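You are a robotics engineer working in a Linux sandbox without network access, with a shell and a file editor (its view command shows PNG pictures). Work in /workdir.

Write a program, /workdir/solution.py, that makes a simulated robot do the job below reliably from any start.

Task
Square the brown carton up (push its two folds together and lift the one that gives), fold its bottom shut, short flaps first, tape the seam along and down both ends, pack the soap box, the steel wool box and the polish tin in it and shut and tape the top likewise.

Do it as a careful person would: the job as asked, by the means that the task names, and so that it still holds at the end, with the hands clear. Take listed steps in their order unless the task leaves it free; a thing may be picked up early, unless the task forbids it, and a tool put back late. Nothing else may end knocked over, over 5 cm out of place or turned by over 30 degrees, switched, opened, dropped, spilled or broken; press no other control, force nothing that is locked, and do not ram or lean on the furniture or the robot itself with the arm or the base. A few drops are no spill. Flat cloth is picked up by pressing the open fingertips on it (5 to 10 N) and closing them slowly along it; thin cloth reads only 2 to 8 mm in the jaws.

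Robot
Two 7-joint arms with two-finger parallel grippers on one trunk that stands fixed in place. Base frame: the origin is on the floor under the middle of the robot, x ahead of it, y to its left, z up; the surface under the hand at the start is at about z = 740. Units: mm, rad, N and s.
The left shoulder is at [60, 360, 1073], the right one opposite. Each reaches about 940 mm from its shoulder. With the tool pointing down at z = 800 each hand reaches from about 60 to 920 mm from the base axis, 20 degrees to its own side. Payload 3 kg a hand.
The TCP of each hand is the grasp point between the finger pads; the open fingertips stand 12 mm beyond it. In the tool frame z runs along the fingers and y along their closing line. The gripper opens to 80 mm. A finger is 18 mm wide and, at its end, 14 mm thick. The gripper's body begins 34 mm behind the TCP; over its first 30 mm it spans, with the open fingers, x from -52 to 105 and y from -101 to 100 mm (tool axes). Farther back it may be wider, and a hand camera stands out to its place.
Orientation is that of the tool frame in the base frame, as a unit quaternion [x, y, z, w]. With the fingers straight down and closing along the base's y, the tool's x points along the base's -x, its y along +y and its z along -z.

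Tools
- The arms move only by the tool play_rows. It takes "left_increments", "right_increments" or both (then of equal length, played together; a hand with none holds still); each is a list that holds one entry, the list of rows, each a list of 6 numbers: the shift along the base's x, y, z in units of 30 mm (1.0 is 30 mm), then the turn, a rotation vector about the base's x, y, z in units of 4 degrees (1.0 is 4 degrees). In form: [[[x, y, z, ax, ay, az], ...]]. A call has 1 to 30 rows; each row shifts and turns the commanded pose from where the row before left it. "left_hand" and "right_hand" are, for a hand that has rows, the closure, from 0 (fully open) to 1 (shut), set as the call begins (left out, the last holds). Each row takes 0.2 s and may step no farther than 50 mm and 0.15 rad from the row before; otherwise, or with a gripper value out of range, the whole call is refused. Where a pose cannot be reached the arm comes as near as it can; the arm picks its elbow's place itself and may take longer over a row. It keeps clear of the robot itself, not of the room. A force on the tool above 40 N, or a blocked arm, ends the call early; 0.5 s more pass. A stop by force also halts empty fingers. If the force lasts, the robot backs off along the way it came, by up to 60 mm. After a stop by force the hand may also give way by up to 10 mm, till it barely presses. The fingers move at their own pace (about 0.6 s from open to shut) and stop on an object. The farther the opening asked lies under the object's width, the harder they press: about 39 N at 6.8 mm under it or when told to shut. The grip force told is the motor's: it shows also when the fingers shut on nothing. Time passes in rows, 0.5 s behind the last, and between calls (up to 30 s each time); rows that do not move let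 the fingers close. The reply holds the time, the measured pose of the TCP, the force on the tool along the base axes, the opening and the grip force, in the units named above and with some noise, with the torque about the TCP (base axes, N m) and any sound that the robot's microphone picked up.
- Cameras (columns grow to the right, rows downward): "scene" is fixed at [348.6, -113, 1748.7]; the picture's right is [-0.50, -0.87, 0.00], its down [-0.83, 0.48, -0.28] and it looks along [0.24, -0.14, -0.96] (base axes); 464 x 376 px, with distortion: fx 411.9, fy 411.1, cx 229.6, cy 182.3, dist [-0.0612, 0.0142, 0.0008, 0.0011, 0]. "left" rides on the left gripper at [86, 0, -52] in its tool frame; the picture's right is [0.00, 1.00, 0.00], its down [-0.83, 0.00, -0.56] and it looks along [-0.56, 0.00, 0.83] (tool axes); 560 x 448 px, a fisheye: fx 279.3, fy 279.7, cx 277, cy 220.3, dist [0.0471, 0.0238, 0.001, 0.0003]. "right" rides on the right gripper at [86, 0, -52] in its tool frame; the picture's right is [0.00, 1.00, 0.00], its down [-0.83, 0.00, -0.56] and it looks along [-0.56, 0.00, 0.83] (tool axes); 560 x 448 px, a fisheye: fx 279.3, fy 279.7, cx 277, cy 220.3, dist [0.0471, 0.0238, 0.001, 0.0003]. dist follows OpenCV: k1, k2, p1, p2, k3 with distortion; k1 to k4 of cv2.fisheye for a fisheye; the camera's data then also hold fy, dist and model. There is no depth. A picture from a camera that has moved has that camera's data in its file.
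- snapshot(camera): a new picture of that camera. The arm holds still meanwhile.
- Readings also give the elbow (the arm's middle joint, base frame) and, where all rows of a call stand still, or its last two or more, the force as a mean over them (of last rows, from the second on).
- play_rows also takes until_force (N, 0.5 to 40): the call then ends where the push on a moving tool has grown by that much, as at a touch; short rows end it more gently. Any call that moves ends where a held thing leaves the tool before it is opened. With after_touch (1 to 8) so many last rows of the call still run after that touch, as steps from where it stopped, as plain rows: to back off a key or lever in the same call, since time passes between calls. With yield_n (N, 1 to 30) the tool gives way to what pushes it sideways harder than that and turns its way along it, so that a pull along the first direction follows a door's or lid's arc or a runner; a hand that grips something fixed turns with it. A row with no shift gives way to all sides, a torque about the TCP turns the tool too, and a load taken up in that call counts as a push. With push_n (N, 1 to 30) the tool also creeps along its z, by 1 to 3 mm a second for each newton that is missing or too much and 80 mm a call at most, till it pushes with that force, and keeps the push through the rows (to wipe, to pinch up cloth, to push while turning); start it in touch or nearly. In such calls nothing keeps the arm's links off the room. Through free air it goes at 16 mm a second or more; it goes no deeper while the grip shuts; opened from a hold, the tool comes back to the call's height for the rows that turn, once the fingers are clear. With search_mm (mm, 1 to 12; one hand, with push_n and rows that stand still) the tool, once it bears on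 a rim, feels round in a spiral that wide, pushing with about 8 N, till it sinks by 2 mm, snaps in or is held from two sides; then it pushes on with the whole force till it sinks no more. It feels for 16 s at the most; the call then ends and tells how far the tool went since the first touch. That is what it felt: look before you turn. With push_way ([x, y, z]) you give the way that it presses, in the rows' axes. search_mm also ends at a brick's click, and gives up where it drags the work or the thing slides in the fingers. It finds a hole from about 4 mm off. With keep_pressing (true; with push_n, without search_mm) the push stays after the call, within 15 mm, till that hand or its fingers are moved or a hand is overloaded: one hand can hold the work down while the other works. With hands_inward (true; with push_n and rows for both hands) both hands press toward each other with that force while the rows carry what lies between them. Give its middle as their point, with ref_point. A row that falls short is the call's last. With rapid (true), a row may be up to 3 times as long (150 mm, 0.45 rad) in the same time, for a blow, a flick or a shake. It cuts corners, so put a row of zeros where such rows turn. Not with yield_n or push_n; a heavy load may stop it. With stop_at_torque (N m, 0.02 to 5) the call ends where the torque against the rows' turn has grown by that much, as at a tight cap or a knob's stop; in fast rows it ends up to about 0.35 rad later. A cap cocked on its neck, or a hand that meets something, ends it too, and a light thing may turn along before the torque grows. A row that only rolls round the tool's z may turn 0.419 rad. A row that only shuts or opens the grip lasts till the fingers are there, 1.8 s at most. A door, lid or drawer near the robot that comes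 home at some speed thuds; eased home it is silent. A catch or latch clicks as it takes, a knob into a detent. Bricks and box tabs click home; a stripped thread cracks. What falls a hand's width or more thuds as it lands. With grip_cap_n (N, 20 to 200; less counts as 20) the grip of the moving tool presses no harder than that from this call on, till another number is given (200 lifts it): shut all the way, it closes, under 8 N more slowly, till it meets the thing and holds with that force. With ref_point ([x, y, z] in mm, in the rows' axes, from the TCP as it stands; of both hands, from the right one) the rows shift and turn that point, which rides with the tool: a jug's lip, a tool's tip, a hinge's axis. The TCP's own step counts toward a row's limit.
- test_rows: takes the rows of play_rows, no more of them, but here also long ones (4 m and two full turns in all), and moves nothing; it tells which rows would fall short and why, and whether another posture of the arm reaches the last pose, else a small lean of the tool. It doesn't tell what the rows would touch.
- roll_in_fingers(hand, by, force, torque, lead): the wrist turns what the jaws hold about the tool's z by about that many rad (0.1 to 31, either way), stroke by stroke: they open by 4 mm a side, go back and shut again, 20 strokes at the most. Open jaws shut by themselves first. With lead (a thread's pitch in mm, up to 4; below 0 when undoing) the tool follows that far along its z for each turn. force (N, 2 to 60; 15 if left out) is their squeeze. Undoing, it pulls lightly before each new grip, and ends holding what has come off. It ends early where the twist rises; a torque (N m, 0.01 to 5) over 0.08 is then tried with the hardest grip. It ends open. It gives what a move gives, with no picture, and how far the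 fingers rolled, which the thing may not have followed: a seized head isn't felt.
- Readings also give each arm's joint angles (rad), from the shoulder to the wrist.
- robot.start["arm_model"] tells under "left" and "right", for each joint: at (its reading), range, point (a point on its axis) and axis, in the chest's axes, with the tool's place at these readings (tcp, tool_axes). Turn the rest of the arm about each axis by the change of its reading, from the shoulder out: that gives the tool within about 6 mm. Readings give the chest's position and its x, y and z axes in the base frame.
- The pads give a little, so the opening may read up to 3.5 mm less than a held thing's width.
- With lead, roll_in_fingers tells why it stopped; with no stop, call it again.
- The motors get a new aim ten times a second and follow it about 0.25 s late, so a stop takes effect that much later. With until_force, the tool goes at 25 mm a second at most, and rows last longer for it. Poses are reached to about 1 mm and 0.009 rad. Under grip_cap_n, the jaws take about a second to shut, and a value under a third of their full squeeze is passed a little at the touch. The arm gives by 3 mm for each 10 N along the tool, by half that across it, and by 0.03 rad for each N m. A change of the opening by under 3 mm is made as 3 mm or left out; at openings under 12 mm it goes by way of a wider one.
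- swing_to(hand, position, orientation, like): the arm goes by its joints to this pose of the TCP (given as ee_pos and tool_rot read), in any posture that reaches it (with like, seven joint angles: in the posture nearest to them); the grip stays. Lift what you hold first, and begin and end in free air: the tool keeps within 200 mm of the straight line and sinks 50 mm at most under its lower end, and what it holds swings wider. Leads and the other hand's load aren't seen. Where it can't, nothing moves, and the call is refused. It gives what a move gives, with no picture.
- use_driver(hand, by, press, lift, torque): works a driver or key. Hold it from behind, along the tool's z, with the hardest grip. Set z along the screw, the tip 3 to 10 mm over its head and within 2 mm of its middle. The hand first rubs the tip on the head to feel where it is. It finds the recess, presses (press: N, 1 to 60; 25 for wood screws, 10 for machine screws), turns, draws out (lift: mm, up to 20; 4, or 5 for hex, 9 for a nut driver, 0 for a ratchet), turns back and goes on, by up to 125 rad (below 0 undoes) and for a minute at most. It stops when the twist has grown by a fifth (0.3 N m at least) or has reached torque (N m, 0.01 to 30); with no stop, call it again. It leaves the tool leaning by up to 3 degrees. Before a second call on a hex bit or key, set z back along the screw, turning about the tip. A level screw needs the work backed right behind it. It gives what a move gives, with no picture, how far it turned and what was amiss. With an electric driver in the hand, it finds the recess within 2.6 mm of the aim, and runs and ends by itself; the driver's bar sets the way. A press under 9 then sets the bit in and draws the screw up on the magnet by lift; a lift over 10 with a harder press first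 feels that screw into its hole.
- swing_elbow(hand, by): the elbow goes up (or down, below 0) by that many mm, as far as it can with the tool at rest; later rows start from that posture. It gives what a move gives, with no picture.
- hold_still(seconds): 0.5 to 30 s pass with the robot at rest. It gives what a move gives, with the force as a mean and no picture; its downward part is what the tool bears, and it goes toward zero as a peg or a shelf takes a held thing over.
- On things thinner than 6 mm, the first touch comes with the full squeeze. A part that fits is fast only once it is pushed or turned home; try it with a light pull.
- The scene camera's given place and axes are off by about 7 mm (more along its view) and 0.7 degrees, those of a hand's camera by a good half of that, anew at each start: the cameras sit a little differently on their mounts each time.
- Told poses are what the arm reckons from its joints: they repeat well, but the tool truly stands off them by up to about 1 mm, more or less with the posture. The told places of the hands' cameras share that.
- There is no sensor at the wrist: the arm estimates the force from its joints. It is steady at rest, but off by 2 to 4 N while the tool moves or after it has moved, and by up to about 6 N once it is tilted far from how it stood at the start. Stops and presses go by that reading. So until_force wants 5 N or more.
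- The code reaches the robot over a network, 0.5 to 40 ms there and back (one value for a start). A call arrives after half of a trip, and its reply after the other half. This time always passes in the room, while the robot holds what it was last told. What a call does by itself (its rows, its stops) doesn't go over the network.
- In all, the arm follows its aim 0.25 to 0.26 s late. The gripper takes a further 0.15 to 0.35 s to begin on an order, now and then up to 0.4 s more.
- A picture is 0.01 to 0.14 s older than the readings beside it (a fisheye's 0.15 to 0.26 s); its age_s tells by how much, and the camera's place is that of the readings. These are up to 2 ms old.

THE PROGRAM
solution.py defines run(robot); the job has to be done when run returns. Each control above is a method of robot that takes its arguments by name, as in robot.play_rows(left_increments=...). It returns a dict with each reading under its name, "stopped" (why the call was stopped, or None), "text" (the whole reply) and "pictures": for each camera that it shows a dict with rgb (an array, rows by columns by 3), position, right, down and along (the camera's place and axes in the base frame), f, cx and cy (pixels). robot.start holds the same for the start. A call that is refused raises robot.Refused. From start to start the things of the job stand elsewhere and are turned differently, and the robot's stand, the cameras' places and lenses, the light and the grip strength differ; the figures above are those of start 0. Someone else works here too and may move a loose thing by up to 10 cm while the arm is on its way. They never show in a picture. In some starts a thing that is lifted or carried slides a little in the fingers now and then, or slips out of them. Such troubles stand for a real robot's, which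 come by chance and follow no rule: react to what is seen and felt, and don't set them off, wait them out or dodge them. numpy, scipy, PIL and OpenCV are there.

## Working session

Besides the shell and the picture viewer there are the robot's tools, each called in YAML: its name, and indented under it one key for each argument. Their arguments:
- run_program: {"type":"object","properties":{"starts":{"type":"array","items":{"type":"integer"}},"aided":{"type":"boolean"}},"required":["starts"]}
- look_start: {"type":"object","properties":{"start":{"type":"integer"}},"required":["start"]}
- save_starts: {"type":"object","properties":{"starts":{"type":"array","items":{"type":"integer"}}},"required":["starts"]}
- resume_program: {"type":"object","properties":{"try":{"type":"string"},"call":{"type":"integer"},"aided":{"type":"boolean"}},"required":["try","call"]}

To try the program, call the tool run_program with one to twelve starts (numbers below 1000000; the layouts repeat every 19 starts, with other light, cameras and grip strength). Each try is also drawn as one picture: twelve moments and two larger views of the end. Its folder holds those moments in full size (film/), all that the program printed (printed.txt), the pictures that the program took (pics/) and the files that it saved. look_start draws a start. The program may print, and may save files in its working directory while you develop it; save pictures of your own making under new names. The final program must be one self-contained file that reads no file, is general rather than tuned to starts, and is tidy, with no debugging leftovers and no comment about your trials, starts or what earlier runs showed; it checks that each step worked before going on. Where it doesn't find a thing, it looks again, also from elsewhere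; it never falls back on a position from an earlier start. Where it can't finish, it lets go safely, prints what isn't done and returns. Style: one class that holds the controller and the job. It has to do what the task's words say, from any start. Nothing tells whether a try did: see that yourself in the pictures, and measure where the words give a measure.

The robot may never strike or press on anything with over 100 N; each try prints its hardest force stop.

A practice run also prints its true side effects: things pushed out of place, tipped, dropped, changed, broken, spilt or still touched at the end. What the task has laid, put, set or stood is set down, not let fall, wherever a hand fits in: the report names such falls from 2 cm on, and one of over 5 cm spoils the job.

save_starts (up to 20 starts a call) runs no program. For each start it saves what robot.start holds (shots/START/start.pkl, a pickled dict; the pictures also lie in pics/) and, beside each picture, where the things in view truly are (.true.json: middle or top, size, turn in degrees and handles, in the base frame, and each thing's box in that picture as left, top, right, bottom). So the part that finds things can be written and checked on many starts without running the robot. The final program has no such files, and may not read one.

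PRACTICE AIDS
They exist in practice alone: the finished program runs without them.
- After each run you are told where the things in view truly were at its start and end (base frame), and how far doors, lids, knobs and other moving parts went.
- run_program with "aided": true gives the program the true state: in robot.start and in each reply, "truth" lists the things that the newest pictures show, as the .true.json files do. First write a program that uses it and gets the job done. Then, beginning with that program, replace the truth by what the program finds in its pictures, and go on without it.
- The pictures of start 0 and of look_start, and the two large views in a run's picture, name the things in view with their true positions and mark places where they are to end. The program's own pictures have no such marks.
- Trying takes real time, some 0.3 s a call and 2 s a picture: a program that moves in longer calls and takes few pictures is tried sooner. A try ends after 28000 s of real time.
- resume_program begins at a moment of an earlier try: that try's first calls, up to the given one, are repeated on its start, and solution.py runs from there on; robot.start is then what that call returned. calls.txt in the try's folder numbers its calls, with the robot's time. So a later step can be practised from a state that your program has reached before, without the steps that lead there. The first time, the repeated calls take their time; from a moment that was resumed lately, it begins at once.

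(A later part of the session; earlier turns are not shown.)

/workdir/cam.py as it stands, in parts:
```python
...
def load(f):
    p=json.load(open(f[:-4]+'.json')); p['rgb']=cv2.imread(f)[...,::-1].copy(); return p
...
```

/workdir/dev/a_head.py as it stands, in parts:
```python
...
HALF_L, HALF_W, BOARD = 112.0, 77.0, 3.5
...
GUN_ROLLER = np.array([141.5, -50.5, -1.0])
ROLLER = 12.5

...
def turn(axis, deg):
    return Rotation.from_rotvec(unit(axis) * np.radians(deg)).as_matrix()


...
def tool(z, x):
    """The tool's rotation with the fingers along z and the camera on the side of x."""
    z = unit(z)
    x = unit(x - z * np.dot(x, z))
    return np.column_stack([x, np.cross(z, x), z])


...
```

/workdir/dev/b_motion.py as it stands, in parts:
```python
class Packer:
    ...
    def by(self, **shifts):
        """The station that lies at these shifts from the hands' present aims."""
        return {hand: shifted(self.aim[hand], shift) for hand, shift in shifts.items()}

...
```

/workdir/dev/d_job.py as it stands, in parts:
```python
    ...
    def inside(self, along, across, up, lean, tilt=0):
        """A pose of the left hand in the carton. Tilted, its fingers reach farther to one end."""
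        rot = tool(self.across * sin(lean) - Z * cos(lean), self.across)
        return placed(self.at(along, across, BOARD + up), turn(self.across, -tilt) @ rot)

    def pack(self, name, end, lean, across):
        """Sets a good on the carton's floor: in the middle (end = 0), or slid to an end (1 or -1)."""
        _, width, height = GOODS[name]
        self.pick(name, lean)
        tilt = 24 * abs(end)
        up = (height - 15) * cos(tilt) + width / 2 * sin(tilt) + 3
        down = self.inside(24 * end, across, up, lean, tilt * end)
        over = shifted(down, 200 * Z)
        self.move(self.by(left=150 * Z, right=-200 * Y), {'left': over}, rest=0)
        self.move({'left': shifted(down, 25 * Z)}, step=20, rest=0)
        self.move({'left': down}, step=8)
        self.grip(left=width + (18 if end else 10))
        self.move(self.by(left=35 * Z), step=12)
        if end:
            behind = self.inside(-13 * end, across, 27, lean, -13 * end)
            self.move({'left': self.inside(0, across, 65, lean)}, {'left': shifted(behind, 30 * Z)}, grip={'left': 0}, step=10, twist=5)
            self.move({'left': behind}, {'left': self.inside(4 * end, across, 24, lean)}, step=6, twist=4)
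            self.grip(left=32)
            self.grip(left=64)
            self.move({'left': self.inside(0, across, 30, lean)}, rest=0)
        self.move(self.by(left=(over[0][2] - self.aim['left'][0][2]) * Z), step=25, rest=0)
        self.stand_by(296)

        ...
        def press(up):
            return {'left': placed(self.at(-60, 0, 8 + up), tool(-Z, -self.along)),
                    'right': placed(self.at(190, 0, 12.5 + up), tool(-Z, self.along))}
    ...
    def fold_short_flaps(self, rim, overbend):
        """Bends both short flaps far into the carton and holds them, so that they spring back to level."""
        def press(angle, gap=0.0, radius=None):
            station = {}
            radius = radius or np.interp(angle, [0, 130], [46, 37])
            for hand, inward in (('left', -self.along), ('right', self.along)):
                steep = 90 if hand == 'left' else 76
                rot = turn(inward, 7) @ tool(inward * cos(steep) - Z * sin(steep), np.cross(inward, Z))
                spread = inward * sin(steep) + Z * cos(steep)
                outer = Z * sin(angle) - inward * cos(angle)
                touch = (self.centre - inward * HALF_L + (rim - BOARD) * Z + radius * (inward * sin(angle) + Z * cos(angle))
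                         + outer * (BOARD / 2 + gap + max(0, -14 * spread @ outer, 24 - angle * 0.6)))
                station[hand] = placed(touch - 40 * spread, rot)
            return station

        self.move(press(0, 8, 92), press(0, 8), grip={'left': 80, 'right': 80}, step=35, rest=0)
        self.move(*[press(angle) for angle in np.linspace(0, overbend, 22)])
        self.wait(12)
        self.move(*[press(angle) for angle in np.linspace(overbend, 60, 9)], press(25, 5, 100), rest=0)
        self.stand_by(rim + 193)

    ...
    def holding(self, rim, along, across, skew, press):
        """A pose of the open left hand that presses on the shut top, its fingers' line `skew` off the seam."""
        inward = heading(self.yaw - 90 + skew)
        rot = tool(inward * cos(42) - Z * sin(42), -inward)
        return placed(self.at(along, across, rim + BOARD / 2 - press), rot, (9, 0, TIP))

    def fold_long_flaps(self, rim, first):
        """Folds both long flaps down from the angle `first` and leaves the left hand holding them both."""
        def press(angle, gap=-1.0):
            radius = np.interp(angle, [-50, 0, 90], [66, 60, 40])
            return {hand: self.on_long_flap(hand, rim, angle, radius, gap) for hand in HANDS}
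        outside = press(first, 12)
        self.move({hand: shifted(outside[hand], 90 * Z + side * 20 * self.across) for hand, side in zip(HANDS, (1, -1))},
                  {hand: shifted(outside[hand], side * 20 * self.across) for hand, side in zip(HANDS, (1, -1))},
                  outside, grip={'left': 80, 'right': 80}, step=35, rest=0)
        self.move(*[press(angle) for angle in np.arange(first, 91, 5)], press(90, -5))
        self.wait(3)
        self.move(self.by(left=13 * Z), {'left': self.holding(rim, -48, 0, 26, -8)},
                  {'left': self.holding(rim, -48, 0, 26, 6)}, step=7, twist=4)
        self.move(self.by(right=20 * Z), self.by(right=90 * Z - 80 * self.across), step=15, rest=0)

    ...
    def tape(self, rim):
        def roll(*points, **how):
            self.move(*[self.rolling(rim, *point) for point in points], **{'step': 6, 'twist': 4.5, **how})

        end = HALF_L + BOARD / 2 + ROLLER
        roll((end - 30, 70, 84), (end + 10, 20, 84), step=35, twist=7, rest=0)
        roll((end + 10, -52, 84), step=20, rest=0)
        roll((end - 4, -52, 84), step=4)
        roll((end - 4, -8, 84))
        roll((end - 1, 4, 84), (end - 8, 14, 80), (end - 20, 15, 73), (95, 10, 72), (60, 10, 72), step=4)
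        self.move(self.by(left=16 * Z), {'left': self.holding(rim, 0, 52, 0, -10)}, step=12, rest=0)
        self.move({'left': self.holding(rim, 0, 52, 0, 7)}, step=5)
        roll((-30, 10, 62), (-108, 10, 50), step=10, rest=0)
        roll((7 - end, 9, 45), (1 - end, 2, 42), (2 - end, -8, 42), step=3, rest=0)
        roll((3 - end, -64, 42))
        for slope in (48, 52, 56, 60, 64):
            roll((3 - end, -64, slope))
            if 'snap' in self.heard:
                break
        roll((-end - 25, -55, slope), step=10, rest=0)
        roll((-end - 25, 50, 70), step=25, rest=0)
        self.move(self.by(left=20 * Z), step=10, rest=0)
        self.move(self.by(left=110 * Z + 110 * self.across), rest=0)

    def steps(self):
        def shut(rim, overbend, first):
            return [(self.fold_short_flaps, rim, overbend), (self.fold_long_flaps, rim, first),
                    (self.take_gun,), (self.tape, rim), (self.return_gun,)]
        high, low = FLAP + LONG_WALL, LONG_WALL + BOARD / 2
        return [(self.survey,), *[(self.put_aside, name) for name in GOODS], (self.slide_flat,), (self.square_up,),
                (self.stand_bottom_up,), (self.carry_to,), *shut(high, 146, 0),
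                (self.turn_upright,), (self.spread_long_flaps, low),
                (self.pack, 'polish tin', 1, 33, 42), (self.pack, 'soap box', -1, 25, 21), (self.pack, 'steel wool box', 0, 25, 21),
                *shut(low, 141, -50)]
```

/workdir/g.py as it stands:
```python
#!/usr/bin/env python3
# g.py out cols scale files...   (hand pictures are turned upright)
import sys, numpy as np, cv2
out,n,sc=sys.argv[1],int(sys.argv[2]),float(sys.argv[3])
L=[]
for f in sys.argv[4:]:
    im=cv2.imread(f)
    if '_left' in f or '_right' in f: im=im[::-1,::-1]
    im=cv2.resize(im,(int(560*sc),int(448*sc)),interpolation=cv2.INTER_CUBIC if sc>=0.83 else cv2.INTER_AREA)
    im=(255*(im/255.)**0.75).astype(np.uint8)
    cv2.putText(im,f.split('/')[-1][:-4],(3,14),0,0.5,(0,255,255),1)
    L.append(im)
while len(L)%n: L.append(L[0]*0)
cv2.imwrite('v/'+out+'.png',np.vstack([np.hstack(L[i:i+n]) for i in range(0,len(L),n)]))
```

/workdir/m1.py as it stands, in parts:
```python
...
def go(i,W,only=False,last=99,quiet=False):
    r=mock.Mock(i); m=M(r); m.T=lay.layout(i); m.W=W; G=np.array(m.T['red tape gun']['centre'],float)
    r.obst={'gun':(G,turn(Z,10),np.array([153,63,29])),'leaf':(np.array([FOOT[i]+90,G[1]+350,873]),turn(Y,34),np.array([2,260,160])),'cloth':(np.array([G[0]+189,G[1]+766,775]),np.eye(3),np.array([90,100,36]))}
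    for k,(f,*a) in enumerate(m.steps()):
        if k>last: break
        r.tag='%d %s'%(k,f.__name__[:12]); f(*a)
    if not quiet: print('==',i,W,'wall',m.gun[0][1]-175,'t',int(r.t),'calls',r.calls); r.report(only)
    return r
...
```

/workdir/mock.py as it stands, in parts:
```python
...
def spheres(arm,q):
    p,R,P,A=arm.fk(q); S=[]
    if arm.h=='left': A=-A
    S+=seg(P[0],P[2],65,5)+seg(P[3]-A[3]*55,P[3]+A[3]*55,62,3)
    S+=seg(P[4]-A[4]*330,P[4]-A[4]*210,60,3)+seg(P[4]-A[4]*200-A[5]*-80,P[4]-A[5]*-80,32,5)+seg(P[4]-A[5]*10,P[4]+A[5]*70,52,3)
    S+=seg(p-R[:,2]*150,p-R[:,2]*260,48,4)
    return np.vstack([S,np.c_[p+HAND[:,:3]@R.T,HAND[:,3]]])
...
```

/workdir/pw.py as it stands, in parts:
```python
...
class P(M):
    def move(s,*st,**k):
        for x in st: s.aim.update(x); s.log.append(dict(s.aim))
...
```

```bash
cd /workdir && ls runs/019_start0/pics runs/018_start9/pics runs/013_start9/pics runs/003_start0/pics runs/002_start0/pics | grep -v json | tr '\n' ' '; ls v
```

```text
runs/002_start0/pics: 000_left.png 000_right.png 000_scene.png 002_right.png 005_right.png 007_right.png 009_right.png 012_right.png 014_right.png 016_right.png 019_right.png 021_right.png 023_scene.png  runs/003_start0/pics: 000_left.png 000_right.png 000_scene.png 004_right.png 006_right.png 008_right.png 011_right.png 013_right.png 015_right.png 018_right.png 020_right.png  runs/013_start9/pics: 147_right.png 151_scene.png 163_scene.png 165_scene.png 168_left.png 177_scene.png 178_left.png  runs/018_start9/pics: 175_scene.png 176_right.png 179_right.png 183_right.png 184_scene.png  runs/019_start0/pics: 000_left.png 000_right.png 000_scene.png 002_right.png 005_right.png a.png
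b.png
c.png
d.png
```

```bash
cd /workdir && ./g.py a 3 0.9 runs/003_start0/pics/{011,013,015,018,020}_right.png runs/013_start9/pics/168_left.png
```

```text
(no output)
```

View /workdir/v/a.png

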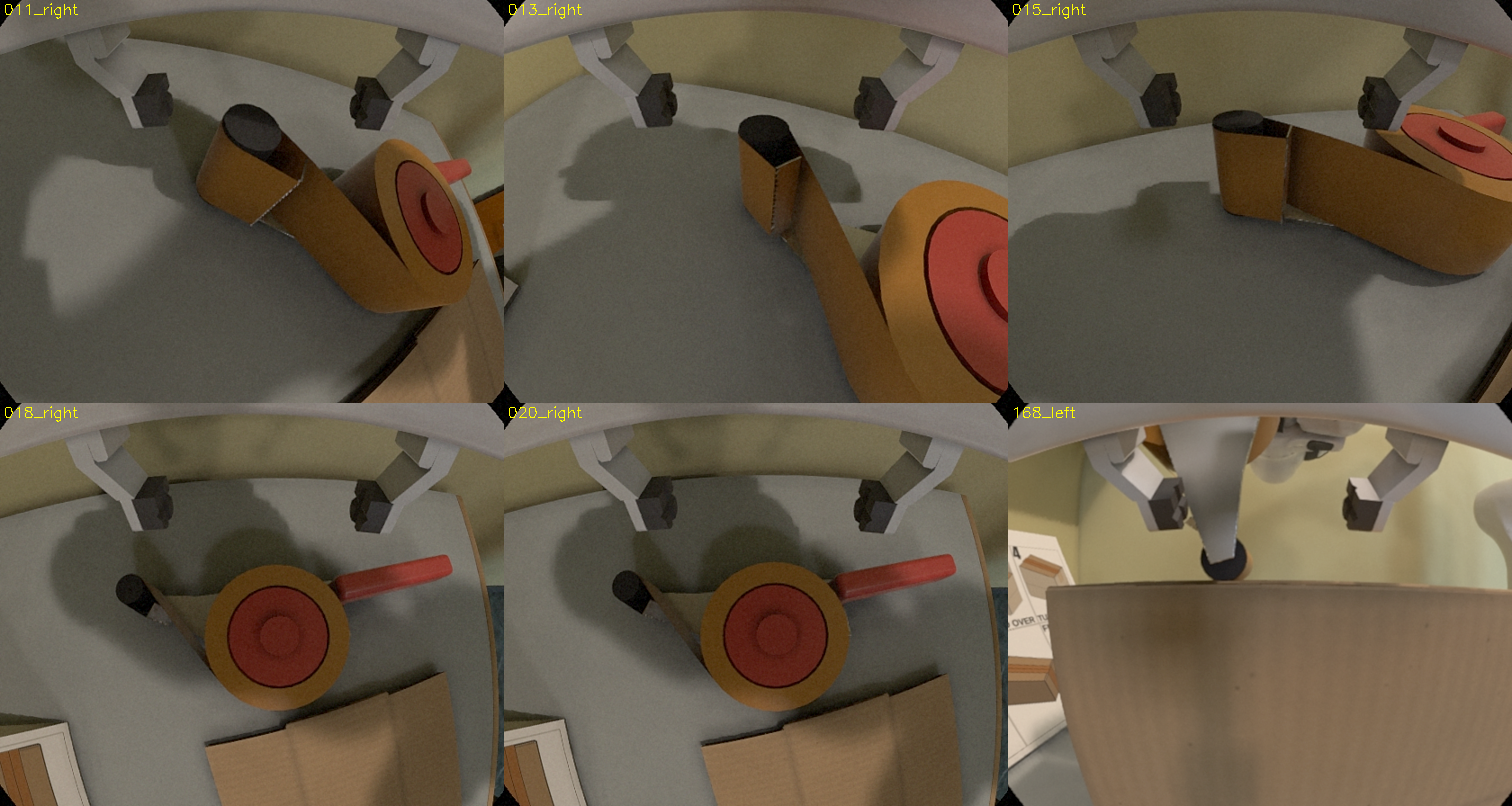

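```bash
cd /workdir
python3 - <<'E'
import pickle,numpy as np,mock,kin
from m1 import *
rec=pickle.load(open('runs/024_start9/rec.pkl','rb'))
for n,tag,name,k,o in rec:
    if n in(164,166,185):
        A=kin.Arm('left'); q=np.array(o['left_joint angles']); S=mock.spheres(A,q); R=mock.spheres(kin.Arm('right'),np.array(o['right_joint angles']))
        D=np.linalg.norm(S[:,None,:3]-R[None,:,:3],axis=2)-S[:,None,3]-R[None,:,3]; print(n,q,D.min())
        C=(S[:,:3]-[549,10,740])@turn(Z,18)
        if n==164:
            for c,r,nm in list(zip(C,S[:,3],mock.NAMES)):
                if nm in('wrist','l7','bulge','cam'): print(nm,c.round(),r)
E
```

```text
164 [ 0.78  0.74 -0.06  1.77 -0.65  1.08  0.04] 167.5806569403433
wrist [-61.  -4. 254.] 52.0
wrist [-97.  -3. 238.] 52.0
wrist [-134.   -2.  222.] 52.0
l7 [-34. -47. 161.] 48.0
l7 [-47. -67. 190.] 48.0
l7 [-59. -87. 218.] 48.0
l7 [ -72. -107.  246.] 48.0
cam [-27.  76. 148.] 18.0
cam [-24.  32. 141.] 6.0
bulge [  4.   0. 194.] 22.0
166 [ 0.78  0.67 -0.06  1.8  -0.64  1.12  0.01] 154.77015721168402
185 [ 0.56  0.84  0.08  1.52 -0.02  1.38 -0.72] 202.87999207743644
```

```bash
cd /workdir && python3 - <<'E'
s=open('dev/d_job.py').read()
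s=s.replace("tilt = 24 * abs(end)","tilt = 18 * abs(end)")
s=s.replace("rot = turn(inward, 7) @ tool(","rot = tool(").replace("[0, 130], [46, 37]","[0, 130], [46, 40]")
s=s.replace("max(0, -14 * spread @ outer, 24 - angle * 0.6)))","max(0, -14 * spread @ outer, 24 - 0.55 * (angle + 90 - steep))))")
s=s.replace("shut(high, 146, 0)","shut(high, 147, 0)").replace("shut(low, 141, -50)","shut(low, 146, -46)")
s=s.replace("""        self.move(self.by(left=13 * Z), {'left': self.holding(rim, -48, 0, 26, -8)},
                  {'left': self.holding(rim, -48, 0, 26, 6)}, step=7, twist=4)
""","""        self.move(self.by(left=50 * Z + 10 * self.across), {'left': self.holding(rim, -48, 6, 26, -50)}, step=20, rest=0)
        self.move({'left': self.holding(rim, -48, 0, 26, -8)}, step=8, rest=0)
        self.move({'left': self.holding(rim, -48, 0, 26, 6)}, step=3)
""")
i=s.index("        end = HALF_L + BOARD / 2 + ROLLER"); j=s.index("        roll((-end - 25, -55")
s=s[:i]+"""        end = HALF_L + BOARD / 2 + ROLLER
        roll((end - 30, 70, 84), (end + 10, 20, 84), step=35, twist=7, rest=0)
        roll((end + 10, -55, 84), step=20)
        roll((end - 7, -55, 84), step=3, rest=3)
        roll((end - 7, -8, 84))
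        roll((end - 4, 0, 84), (end - 1, 6, 83), (end - 8, 15, 80), (108, 16, 76), step=4)
        roll((108, 8.5, 76), step=2, rest=3)
        roll((60, 8.5, 72), step=5)
        self.move(self.by(left=16 * Z), {'left': self.holding(rim, 0, 52, 0, -10)}, step=12, rest=0)
        self.move({'left': self.holding(rim, 0, 52, 0, 8)}, step=3)
        roll((-30, 8.5, 58), (-108, 7.5, 42), step=10)
        roll((7 - end, 9, 36), (1 - end, 2, 32), (3 - end, -8, 32), step=3)
        roll((3.5 - end, -30, 32), step=4)
        roll((3.5 - end, -70, 32), step=5)
        for slope in (44, 48, 52, 56, 60):
            roll((3 - end, -70, slope))
            if 'snap' in self.heard:
                break
"""+s[j:]
open('dev/d_job.py','w').write(s)
s=open('dev/a_head.py').read().replace("ROLLER = 12.5","ROLLER = 12.0"); open('dev/a_head.py','w').write(s)
E
cat > scan.py <<'E'
import m1,sys
from multiprocessing import Pool
def f(a):
    r=m1.go(a[0],a[1:],quiet=True); o=str(a)
    for key in ('lm','rm','arms','obs'):
        L=[(v[key][0],t.split()[0],v[key][1]) for t,v in r.rec.items() if int(t.split()[0])>=7 and not(key=='obs' and 'gun' in t)]
        m=min(L); o+=' %s %.2f s%s %s'%(key,*m)
    return o
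if __name__=='__main__':
    with Pool(2) as p:
        for o in p.map(f,eval(sys.argv[1])): print(o)
E
time OMP_NUM_THREADS=1 python3 scan.py "[(18,x,y,p) for x,y,p in [(470,0,26),(470,50,22),(490,0,22),(490,50,16),(510,0,18),(510,50,12),(510,80,8),(530,0,14)]]+[(9,545,0,12),(11,589,0,8)]"
```

```text
(18, 470, 0, 26) lm 0.00 s10 j1 rm 0.05 s11 j4 arms -46.13 s13 wrist/fore obs 26.85 s17 cloth/lbar
(18, 470, 50, 22) lm 0.00 s10 j1 rm 0.06 s11 j4 arms 24.49 s13 wrist/l7 obs 44.92 s21 leaf/rl7
(18, 490, 0, 22) lm 0.00 s10 j1 rm 0.06 s11 j4 arms -25.92 s13 wrist/fore obs 26.85 s17 cloth/lbar
(18, 490, 50, 16) lm 0.00 s10 j6 rm 0.08 s11 j4 arms 36.65 s18 bar/bar obs 41.09 s17 cloth/lbar
(18, 510, 0, 18) lm 0.00 s10 j1 rm 0.07 s11 j4 arms 36.69 s8 bar/bar obs -27.00 s15 cloth/lbar
(18, 510, 50, 12) lm 0.00 s19 j1 rm 0.11 s11 j4 arms 36.64 s18 bar/bar obs 18.51 s18 leaf/lbar
(18, 510, 80, 8) lm 0.06 s22 j1 rm 0.18 s11 j4 arms 24.63 s8 fore/l7 obs 26.83 s15 cloth/lbar
(18, 530, 0, 14) lm 0.26 s13 j5 rm 0.09 s11 j4 arms 36.65 s18 bar/bar obs -4.61 s18 leaf/lbar
(9, 545, 0, 12) lm 0.34 s13 j5 rm 0.12 s11 j4 arms 36.65 s18 bar/bar obs 58.16 s13 cloth/lbar
(11, 589, 0, 8) lm 0.51 s13 j7 rm 0.22 s11 j4 arms 30.13 s18 fore/l7 obs 41.65 s13 gun/rl7
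real	0m18.288s
user	0m30.369s
sys	0m0.084s
```

```bash
cd /workdir && sed -i 's/rot = tool(inward \* cos(42) - Z \* sin(42), -inward)/rot = tool(inward * cos(60) - Z * sin(60), -inward)/' dev/d_job.py && OMP_NUM_THREADS=1 python3 scan.py "[(18,x,y,p) for x,y,p in [(470,50,22),(490,0,22),(490,50,16),(490,80,12),(510,0,18),(510,50,12),(510,80,8),(520,60,4),(530,0,14)]]+[(9,545,0,12),(9,560,0,5),(11,589,0,8)]]"
```

```text
Traceback (most recent call last):
  File "/workdir/scan.py", line 11, in <module>
    for o in p.map(f,eval(sys.argv[1])): print(o)
                     ~~~~^^^^^^^^^^^^^
  File "<string>", line 1
    [(18,x,y,p) for x,y,p in [(470,50,22),(490,0,22),(490,50,16),(490,80,12),(510,0,18),(510,50,12),(510,80,8),(520,60,4),(530,0,14)]]+[(9,545,0,12),(9,560,0,5),(11,589,0,8)]]
                                                                                                                                                                              ^
SyntaxError: unmatched ']'
```

```bash
cd /workdir && OMP_NUM_THREADS=1 python3 scan.py "[(18,x,y,p) for x,y,p in [(470,50,22),(490,0,22),(490,50,16),(490,80,12),(510,0,18),(510,50,12),(510,80,8),(520,60,4),(530,0,14)]]+[(9,545,0,12),(9,560,0,5),(11,589,0,8)]"
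```

```text
(18, 470, 50, 22) lm 0.00 s13 j7 rm 0.06 s11 j4 arms 24.49 s13 wrist/l7 obs 44.92 s21 leaf/rl7
(18, 490, 0, 22) lm 0.00 s13 j7 rm 0.06 s11 j4 arms -25.92 s13 wrist/fore obs 26.85 s17 cloth/lbar
(18, 490, 50, 16) lm 0.00 s19 j1 rm 0.08 s11 j4 arms 36.64 s18 bar/bar obs 41.09 s17 cloth/lbar
(18, 490, 80, 12) lm 0.00 s19 j1 rm 0.13 s11 j4 arms 36.63 s18 bar/bar obs 39.74 s15 cloth/lbar
(18, 510, 0, 18) lm 0.00 s13 j1 rm 0.07 s11 j4 arms 36.66 s18 bar/bar obs 17.19 s18 leaf/lbar
(18, 510, 50, 12) lm 0.00 s19 j1 rm 0.11 s11 j4 arms 36.64 s18 bar/bar obs 18.51 s18 leaf/lbar
(18, 510, 80, 8) lm 0.05 s22 j1 rm 0.18 s11 j4 arms 24.63 s8 fore/l7 obs 26.83 s15 cloth/lbar
(18, 520, 60, 4) lm 0.34 s13 j4 rm 0.17 s11 j4 arms 16.33 s8 fore/l7 obs -1.76 s18 leaf/lbar
(18, 530, 0, 14) lm 0.26 s13 j5 rm 0.09 s11 j4 arms 36.65 s18 bar/bar obs -4.61 s18 leaf/lbar
(9, 545, 0, 12) lm 0.34 s13 j5 rm 0.12 s11 j4 arms 36.65 s18 bar/bar obs 58.16 s13 cloth/lbar
(9, 560, 0, 5) lm 0.47 s13 j4 rm 0.13 s11 j4 arms 24.81 s8 fore/l7 obs 21.75 s13 cloth/lbar
(11, 589, 0, 8) lm 0.51 s13 j7 rm 0.22 s11 j4 arms 22.90 s18 fore/l7 obs 41.65 s13 gun/rl7
```

```bash
cd /workdir && python3 - <<'E'
s=open('dev/d_job.py').read()
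s=s.replace("[0, 130], [46, 40]","[0, 90], [58, 40]").replace("24 - 0.55 * (angle + 90 - steep)","20 - 0.35 * (angle + 90 - steep)").replace("press(0, 8, 92), press(0, 8)","press(0, 6, 92), press(0, 6)")
open('dev/d_job.py','w').write(s)
E
OMP_NUM_THREADS=1 python3 scan.py "[(18,x,y,p) for x,y,p in [(530,0,8),(530,20,8),(530,20,14),(515,20,12),(515,-20,8),(530,-20,12),(530,20,2),(515,0,5)]]+[(11,600,0,12),(11,589,20,4)]"
```

```text
(18, 530, 0, 8) lm 0.35 s13 j4 rm 0.06 s11 j4 arms 34.55 s18 wrist/l7 obs -5.47 s18 leaf/lbar
(18, 530, 20, 8) lm 0.34 s13 j4 rm 0.10 s11 j4 arms 33.23 s18 wrist/l7 obs -5.47 s18 leaf/lbar
(18, 530, 20, 14) lm 0.28 s13 j4 rm 0.12 s11 j4 arms 38.50 s18 bar/bar obs -2.01 s18 leaf/lbar
(18, 515, 20, 12) lm 0.04 s22 j1 rm 0.07 s11 j4 arms 38.51 s18 bar/bar obs 9.06 s18 leaf/lbar
(18, 515, -20, 8) lm 0.33 s13 j4 rm 0.00 s11 j4 arms 38.45 s18 wrist/l7 obs 6.96 s18 leaf/lbar
(18, 530, -20, 12) lm 0.26 s13 j5 rm 0.05 s11 j4 arms 38.54 s18 bar/bar obs -3.37 s18 leaf/lbar
(18, 530, 20, 2) lm 0.41 s13 j4 rm 0.11 s11 j4 arms 19.57 s8 fore/l7 obs -7.28 s13 cloth/lbar
(18, 515, 0, 5) lm 0.34 s13 j4 rm 0.03 s11 j4 arms 29.04 s18 wrist/l7 obs 5.93 s18 leaf/lbar
(11, 600, 0, 12) lm 0.45 s13 j5 rm 0.28 s11 j4 arms 38.47 s18 bar/bar obs 41.98 s13 gun/rl7
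(11, 589, 20, 4) lm 0.52 s13 j7 rm 0.24 s11 j4 arms 13.14 s18 fore/l7 obs 49.32 s13 gun/rl7
```

```bash
cd /workdir && ls && cat parts && cat rs mk.sh && wc -l dev/*.py && cat dev/a_head.py dev/b_motion.py
```

```text
__pycache__
cam.py
dev
g.py
ikcmp.py
kin.py
lay.py
lg
m1.py
mk.sh
mock.py
parts
pics
pq.py
pw.py
rol.py
rs
runs
scan.py
shots
solution.py
start0
tab.py
v
a_head b_motion d_job
#!/bin/bash
# rs RUN FIRST LAST  -> solution.py that resumes
cd /workdir; sed -i "s/^RESUME = .*/RESUME = dict(resume=$( [ "$1" = - ] && echo None || echo \'$1\' ), first=$2, last=$3)/" dev/z_run.py; ./mk.sh $(cat parts) y_dev z_run
#!/bin/bash
cd /workdir; rm -f solution.py; for f in "$@"; do cat dev/$f.py >> solution.py; done; python3 -m py_compile solution.py
   81 dev/a_head.py
   76 dev/b_motion.py
  299 dev/d_job.py
    7 dev/e1.py
   86 dev/lib0.py
  109 dev/y_dev.py
   12 dev/z_run.py
  670 total
"""Sets up a flat carton, tapes its bottom, packs three goods in it and tapes its top.

Lengths are in mm and angles in degrees. A pose is a pair (position, rotation matrix) in the base
frame. On the standing carton, `along` is the way of the seam (away from the robot) and `across`
points to its left.
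"""
import cv2
import numpy as np
from scipy.optimize import least_squares, minimize
from scipy.spatial.transform import Rotation

X, Y, Z = np.eye(3)
HANDS = ('left', 'right')
TABLE = 740.0

# The carton: half length and half width to the middle of the board, heights of its walls, flaps.
HALF_L, HALF_W, BOARD = 112.0, 77.0, 3.5
LONG_WALL, SHORT_WALL, FLAP = 101.0, 94.0, 76.0
HALF_TUBE = LONG_WALL / 2 + FLAP
LEFT_FOLD, RIGHT_FOLD = -110.0, 260.0    # lying flat, from the middle of the wall on the table

# The tape gun, lying on its side: x runs from the handle to the nose, z = 0 is the handle's axis.
GUN_AXIS = 29.0
GUN_GRIP = np.array([-38.0, -17.0, 0.0])
GUN_ROLL = np.array([38.0, 7.5, 0.0])
GUN_ROLLER = np.array([141.5, -50.5, -1.0])
ROLLER = 12.0

GOODS = {'soap box': (90.0, 50.0, 34.0), 'steel wool box': (100.0, 52.0, 40.0), 'polish tin': (56.0, 56.0, 32.0)}

TIP = 12.0    # the fingertips stand this far beyond the TCP


def unit(v):
    v = np.asarray(v, float)
    return v / np.linalg.norm(v)


def sin(deg):
    return np.sin(np.radians(deg))


def cos(deg):
    return np.cos(np.radians(deg))


def turn(axis, deg):
    return Rotation.from_rotvec(unit(axis) * np.radians(deg)).as_matrix()


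def heading(deg):
    return np.array([cos(deg), sin(deg), 0.0])


def wrap(deg, period=360.0):
    return (deg + period / 2) % period - period / 2


def tool(z, x):
    """The tool's rotation with the fingers along z and the camera on the side of x."""
    z = unit(z)
    x = unit(x - z * np.dot(x, z))
    return np.column_stack([x, np.cross(z, x), z])


def placed(point, rot, on_tool=(0, 0, TIP)):
    """The pose that brings a point of the tool, by default the fingertips' middle, to `point`."""
    return point - rot @ np.asarray(on_tool, float), rot


def shifted(pose, by):
    return pose[0] + by, pose[1]


DOWN = tool(-Z, -X)


class Trouble(Exception):
    """A step did not work."""


class Packer:
    """The controller and the job."""

    def __init__(self, robot):
        self.robot = robot
        self.readings = dict(robot.start)
        self.aim = {hand: self.pose(hand) for hand in HANDS}
        self.heard = ''
        self.goods = {}
        self.gun = None
        self.centre, self.yaw = None, None

    # ---------------------------------------------------------------- moving

    def pose(self, hand):
        return (np.array(self.readings[hand + '_ee_pos'], float),
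                Rotation.from_quat(self.readings[hand + '_tool_rot']).as_matrix())

    def width(self, hand):
        return self.readings[hand + '_width']

    def play(self, paths, grip=None, rest=1):
        """Plays one pose a row. A hand without a path gets rows too, so that it keeps its push."""
        count = max([len(path) for path in paths.values()], default=0) + rest
        self.heard = ''
        for first in range(0, count, 30):
            call = {}
            for hand in HANDS:
                path = paths.get(hand) or [self.aim[hand]]
                rows = []
                for i in range(first, min(first + 30, count)):
                    (p0, r0), (p1, r1) = self.aim[hand], path[min(i, len(path) - 1)]
                    twist = Rotation.from_matrix(r1 @ r0.T).as_rotvec(degrees=True)
                    rows.append(np.r_[(p1 - p0) / 30, twist / 4].tolist())
                    self.aim[hand] = p1, r1
                call[hand + '_increments'] = [rows]
                if hand in (grip or {}):
                    call[hand + '_hand'] = float(np.clip(1 - grip[hand] / 80, 0, 1))
            reply = self.robot.play_rows(**call)
            self.readings.update(reply)
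            self.heard += ' '.join(line for line in reply['text'].split('\n') if line.startswith('heard'))
            if reply['stopped'] or 'out of reach' in reply['text']:
                self.aim = {hand: self.pose(hand) for hand in HANDS}
                raise Trouble(str(reply['stopped'] or 'a pose was out of reach'))

    def move(self, *stations, step=45, twist=8.0, grip=None, rest=1):
        """Goes through stations ({hand: pose}) at `step` mm and `twist` degrees a row at most."""
        paths = {hand: [] for hand in HANDS}
        now = dict(self.aim)
        for station in stations:
            legs = {hand: (p - now[hand][0], Rotation.from_matrix(r @ now[hand][1].T).as_rotvec())
                    for hand, (p, r) in {**now, **station}.items()}
            rows = int(max(max(np.linalg.norm(d) / step, np.degrees(np.linalg.norm(w)) / twist)
                           for d, w in legs.values())) + 1
            for hand, (d, w) in legs.items():
                paths[hand] += [(now[hand][0] + d * t, Rotation.from_rotvec(w * t).as_matrix() @ now[hand][1])
                                for t in np.arange(1, rows + 1) / rows]
            now.update(station)
        self.play(paths, grip, rest)

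    def by(self, **shifts):
        """The station that lies at these shifts from the hands' present aims."""
        return {hand: shifted(self.aim[hand], shift) for hand, shift in shifts.items()}

    def grip(self, **widths):
        self.play({}, widths, rest=5)

    def wait(self, seconds):
        self.play({}, rest=int(seconds * 5))


    def settle(self, *hands):
        """Raises the elbows, so that the arms' postures do not drift from step to step."""
        for hand in hands or HANDS:
            self.readings.update(self.robot.swing_elbow(hand=hand, by=200))
```

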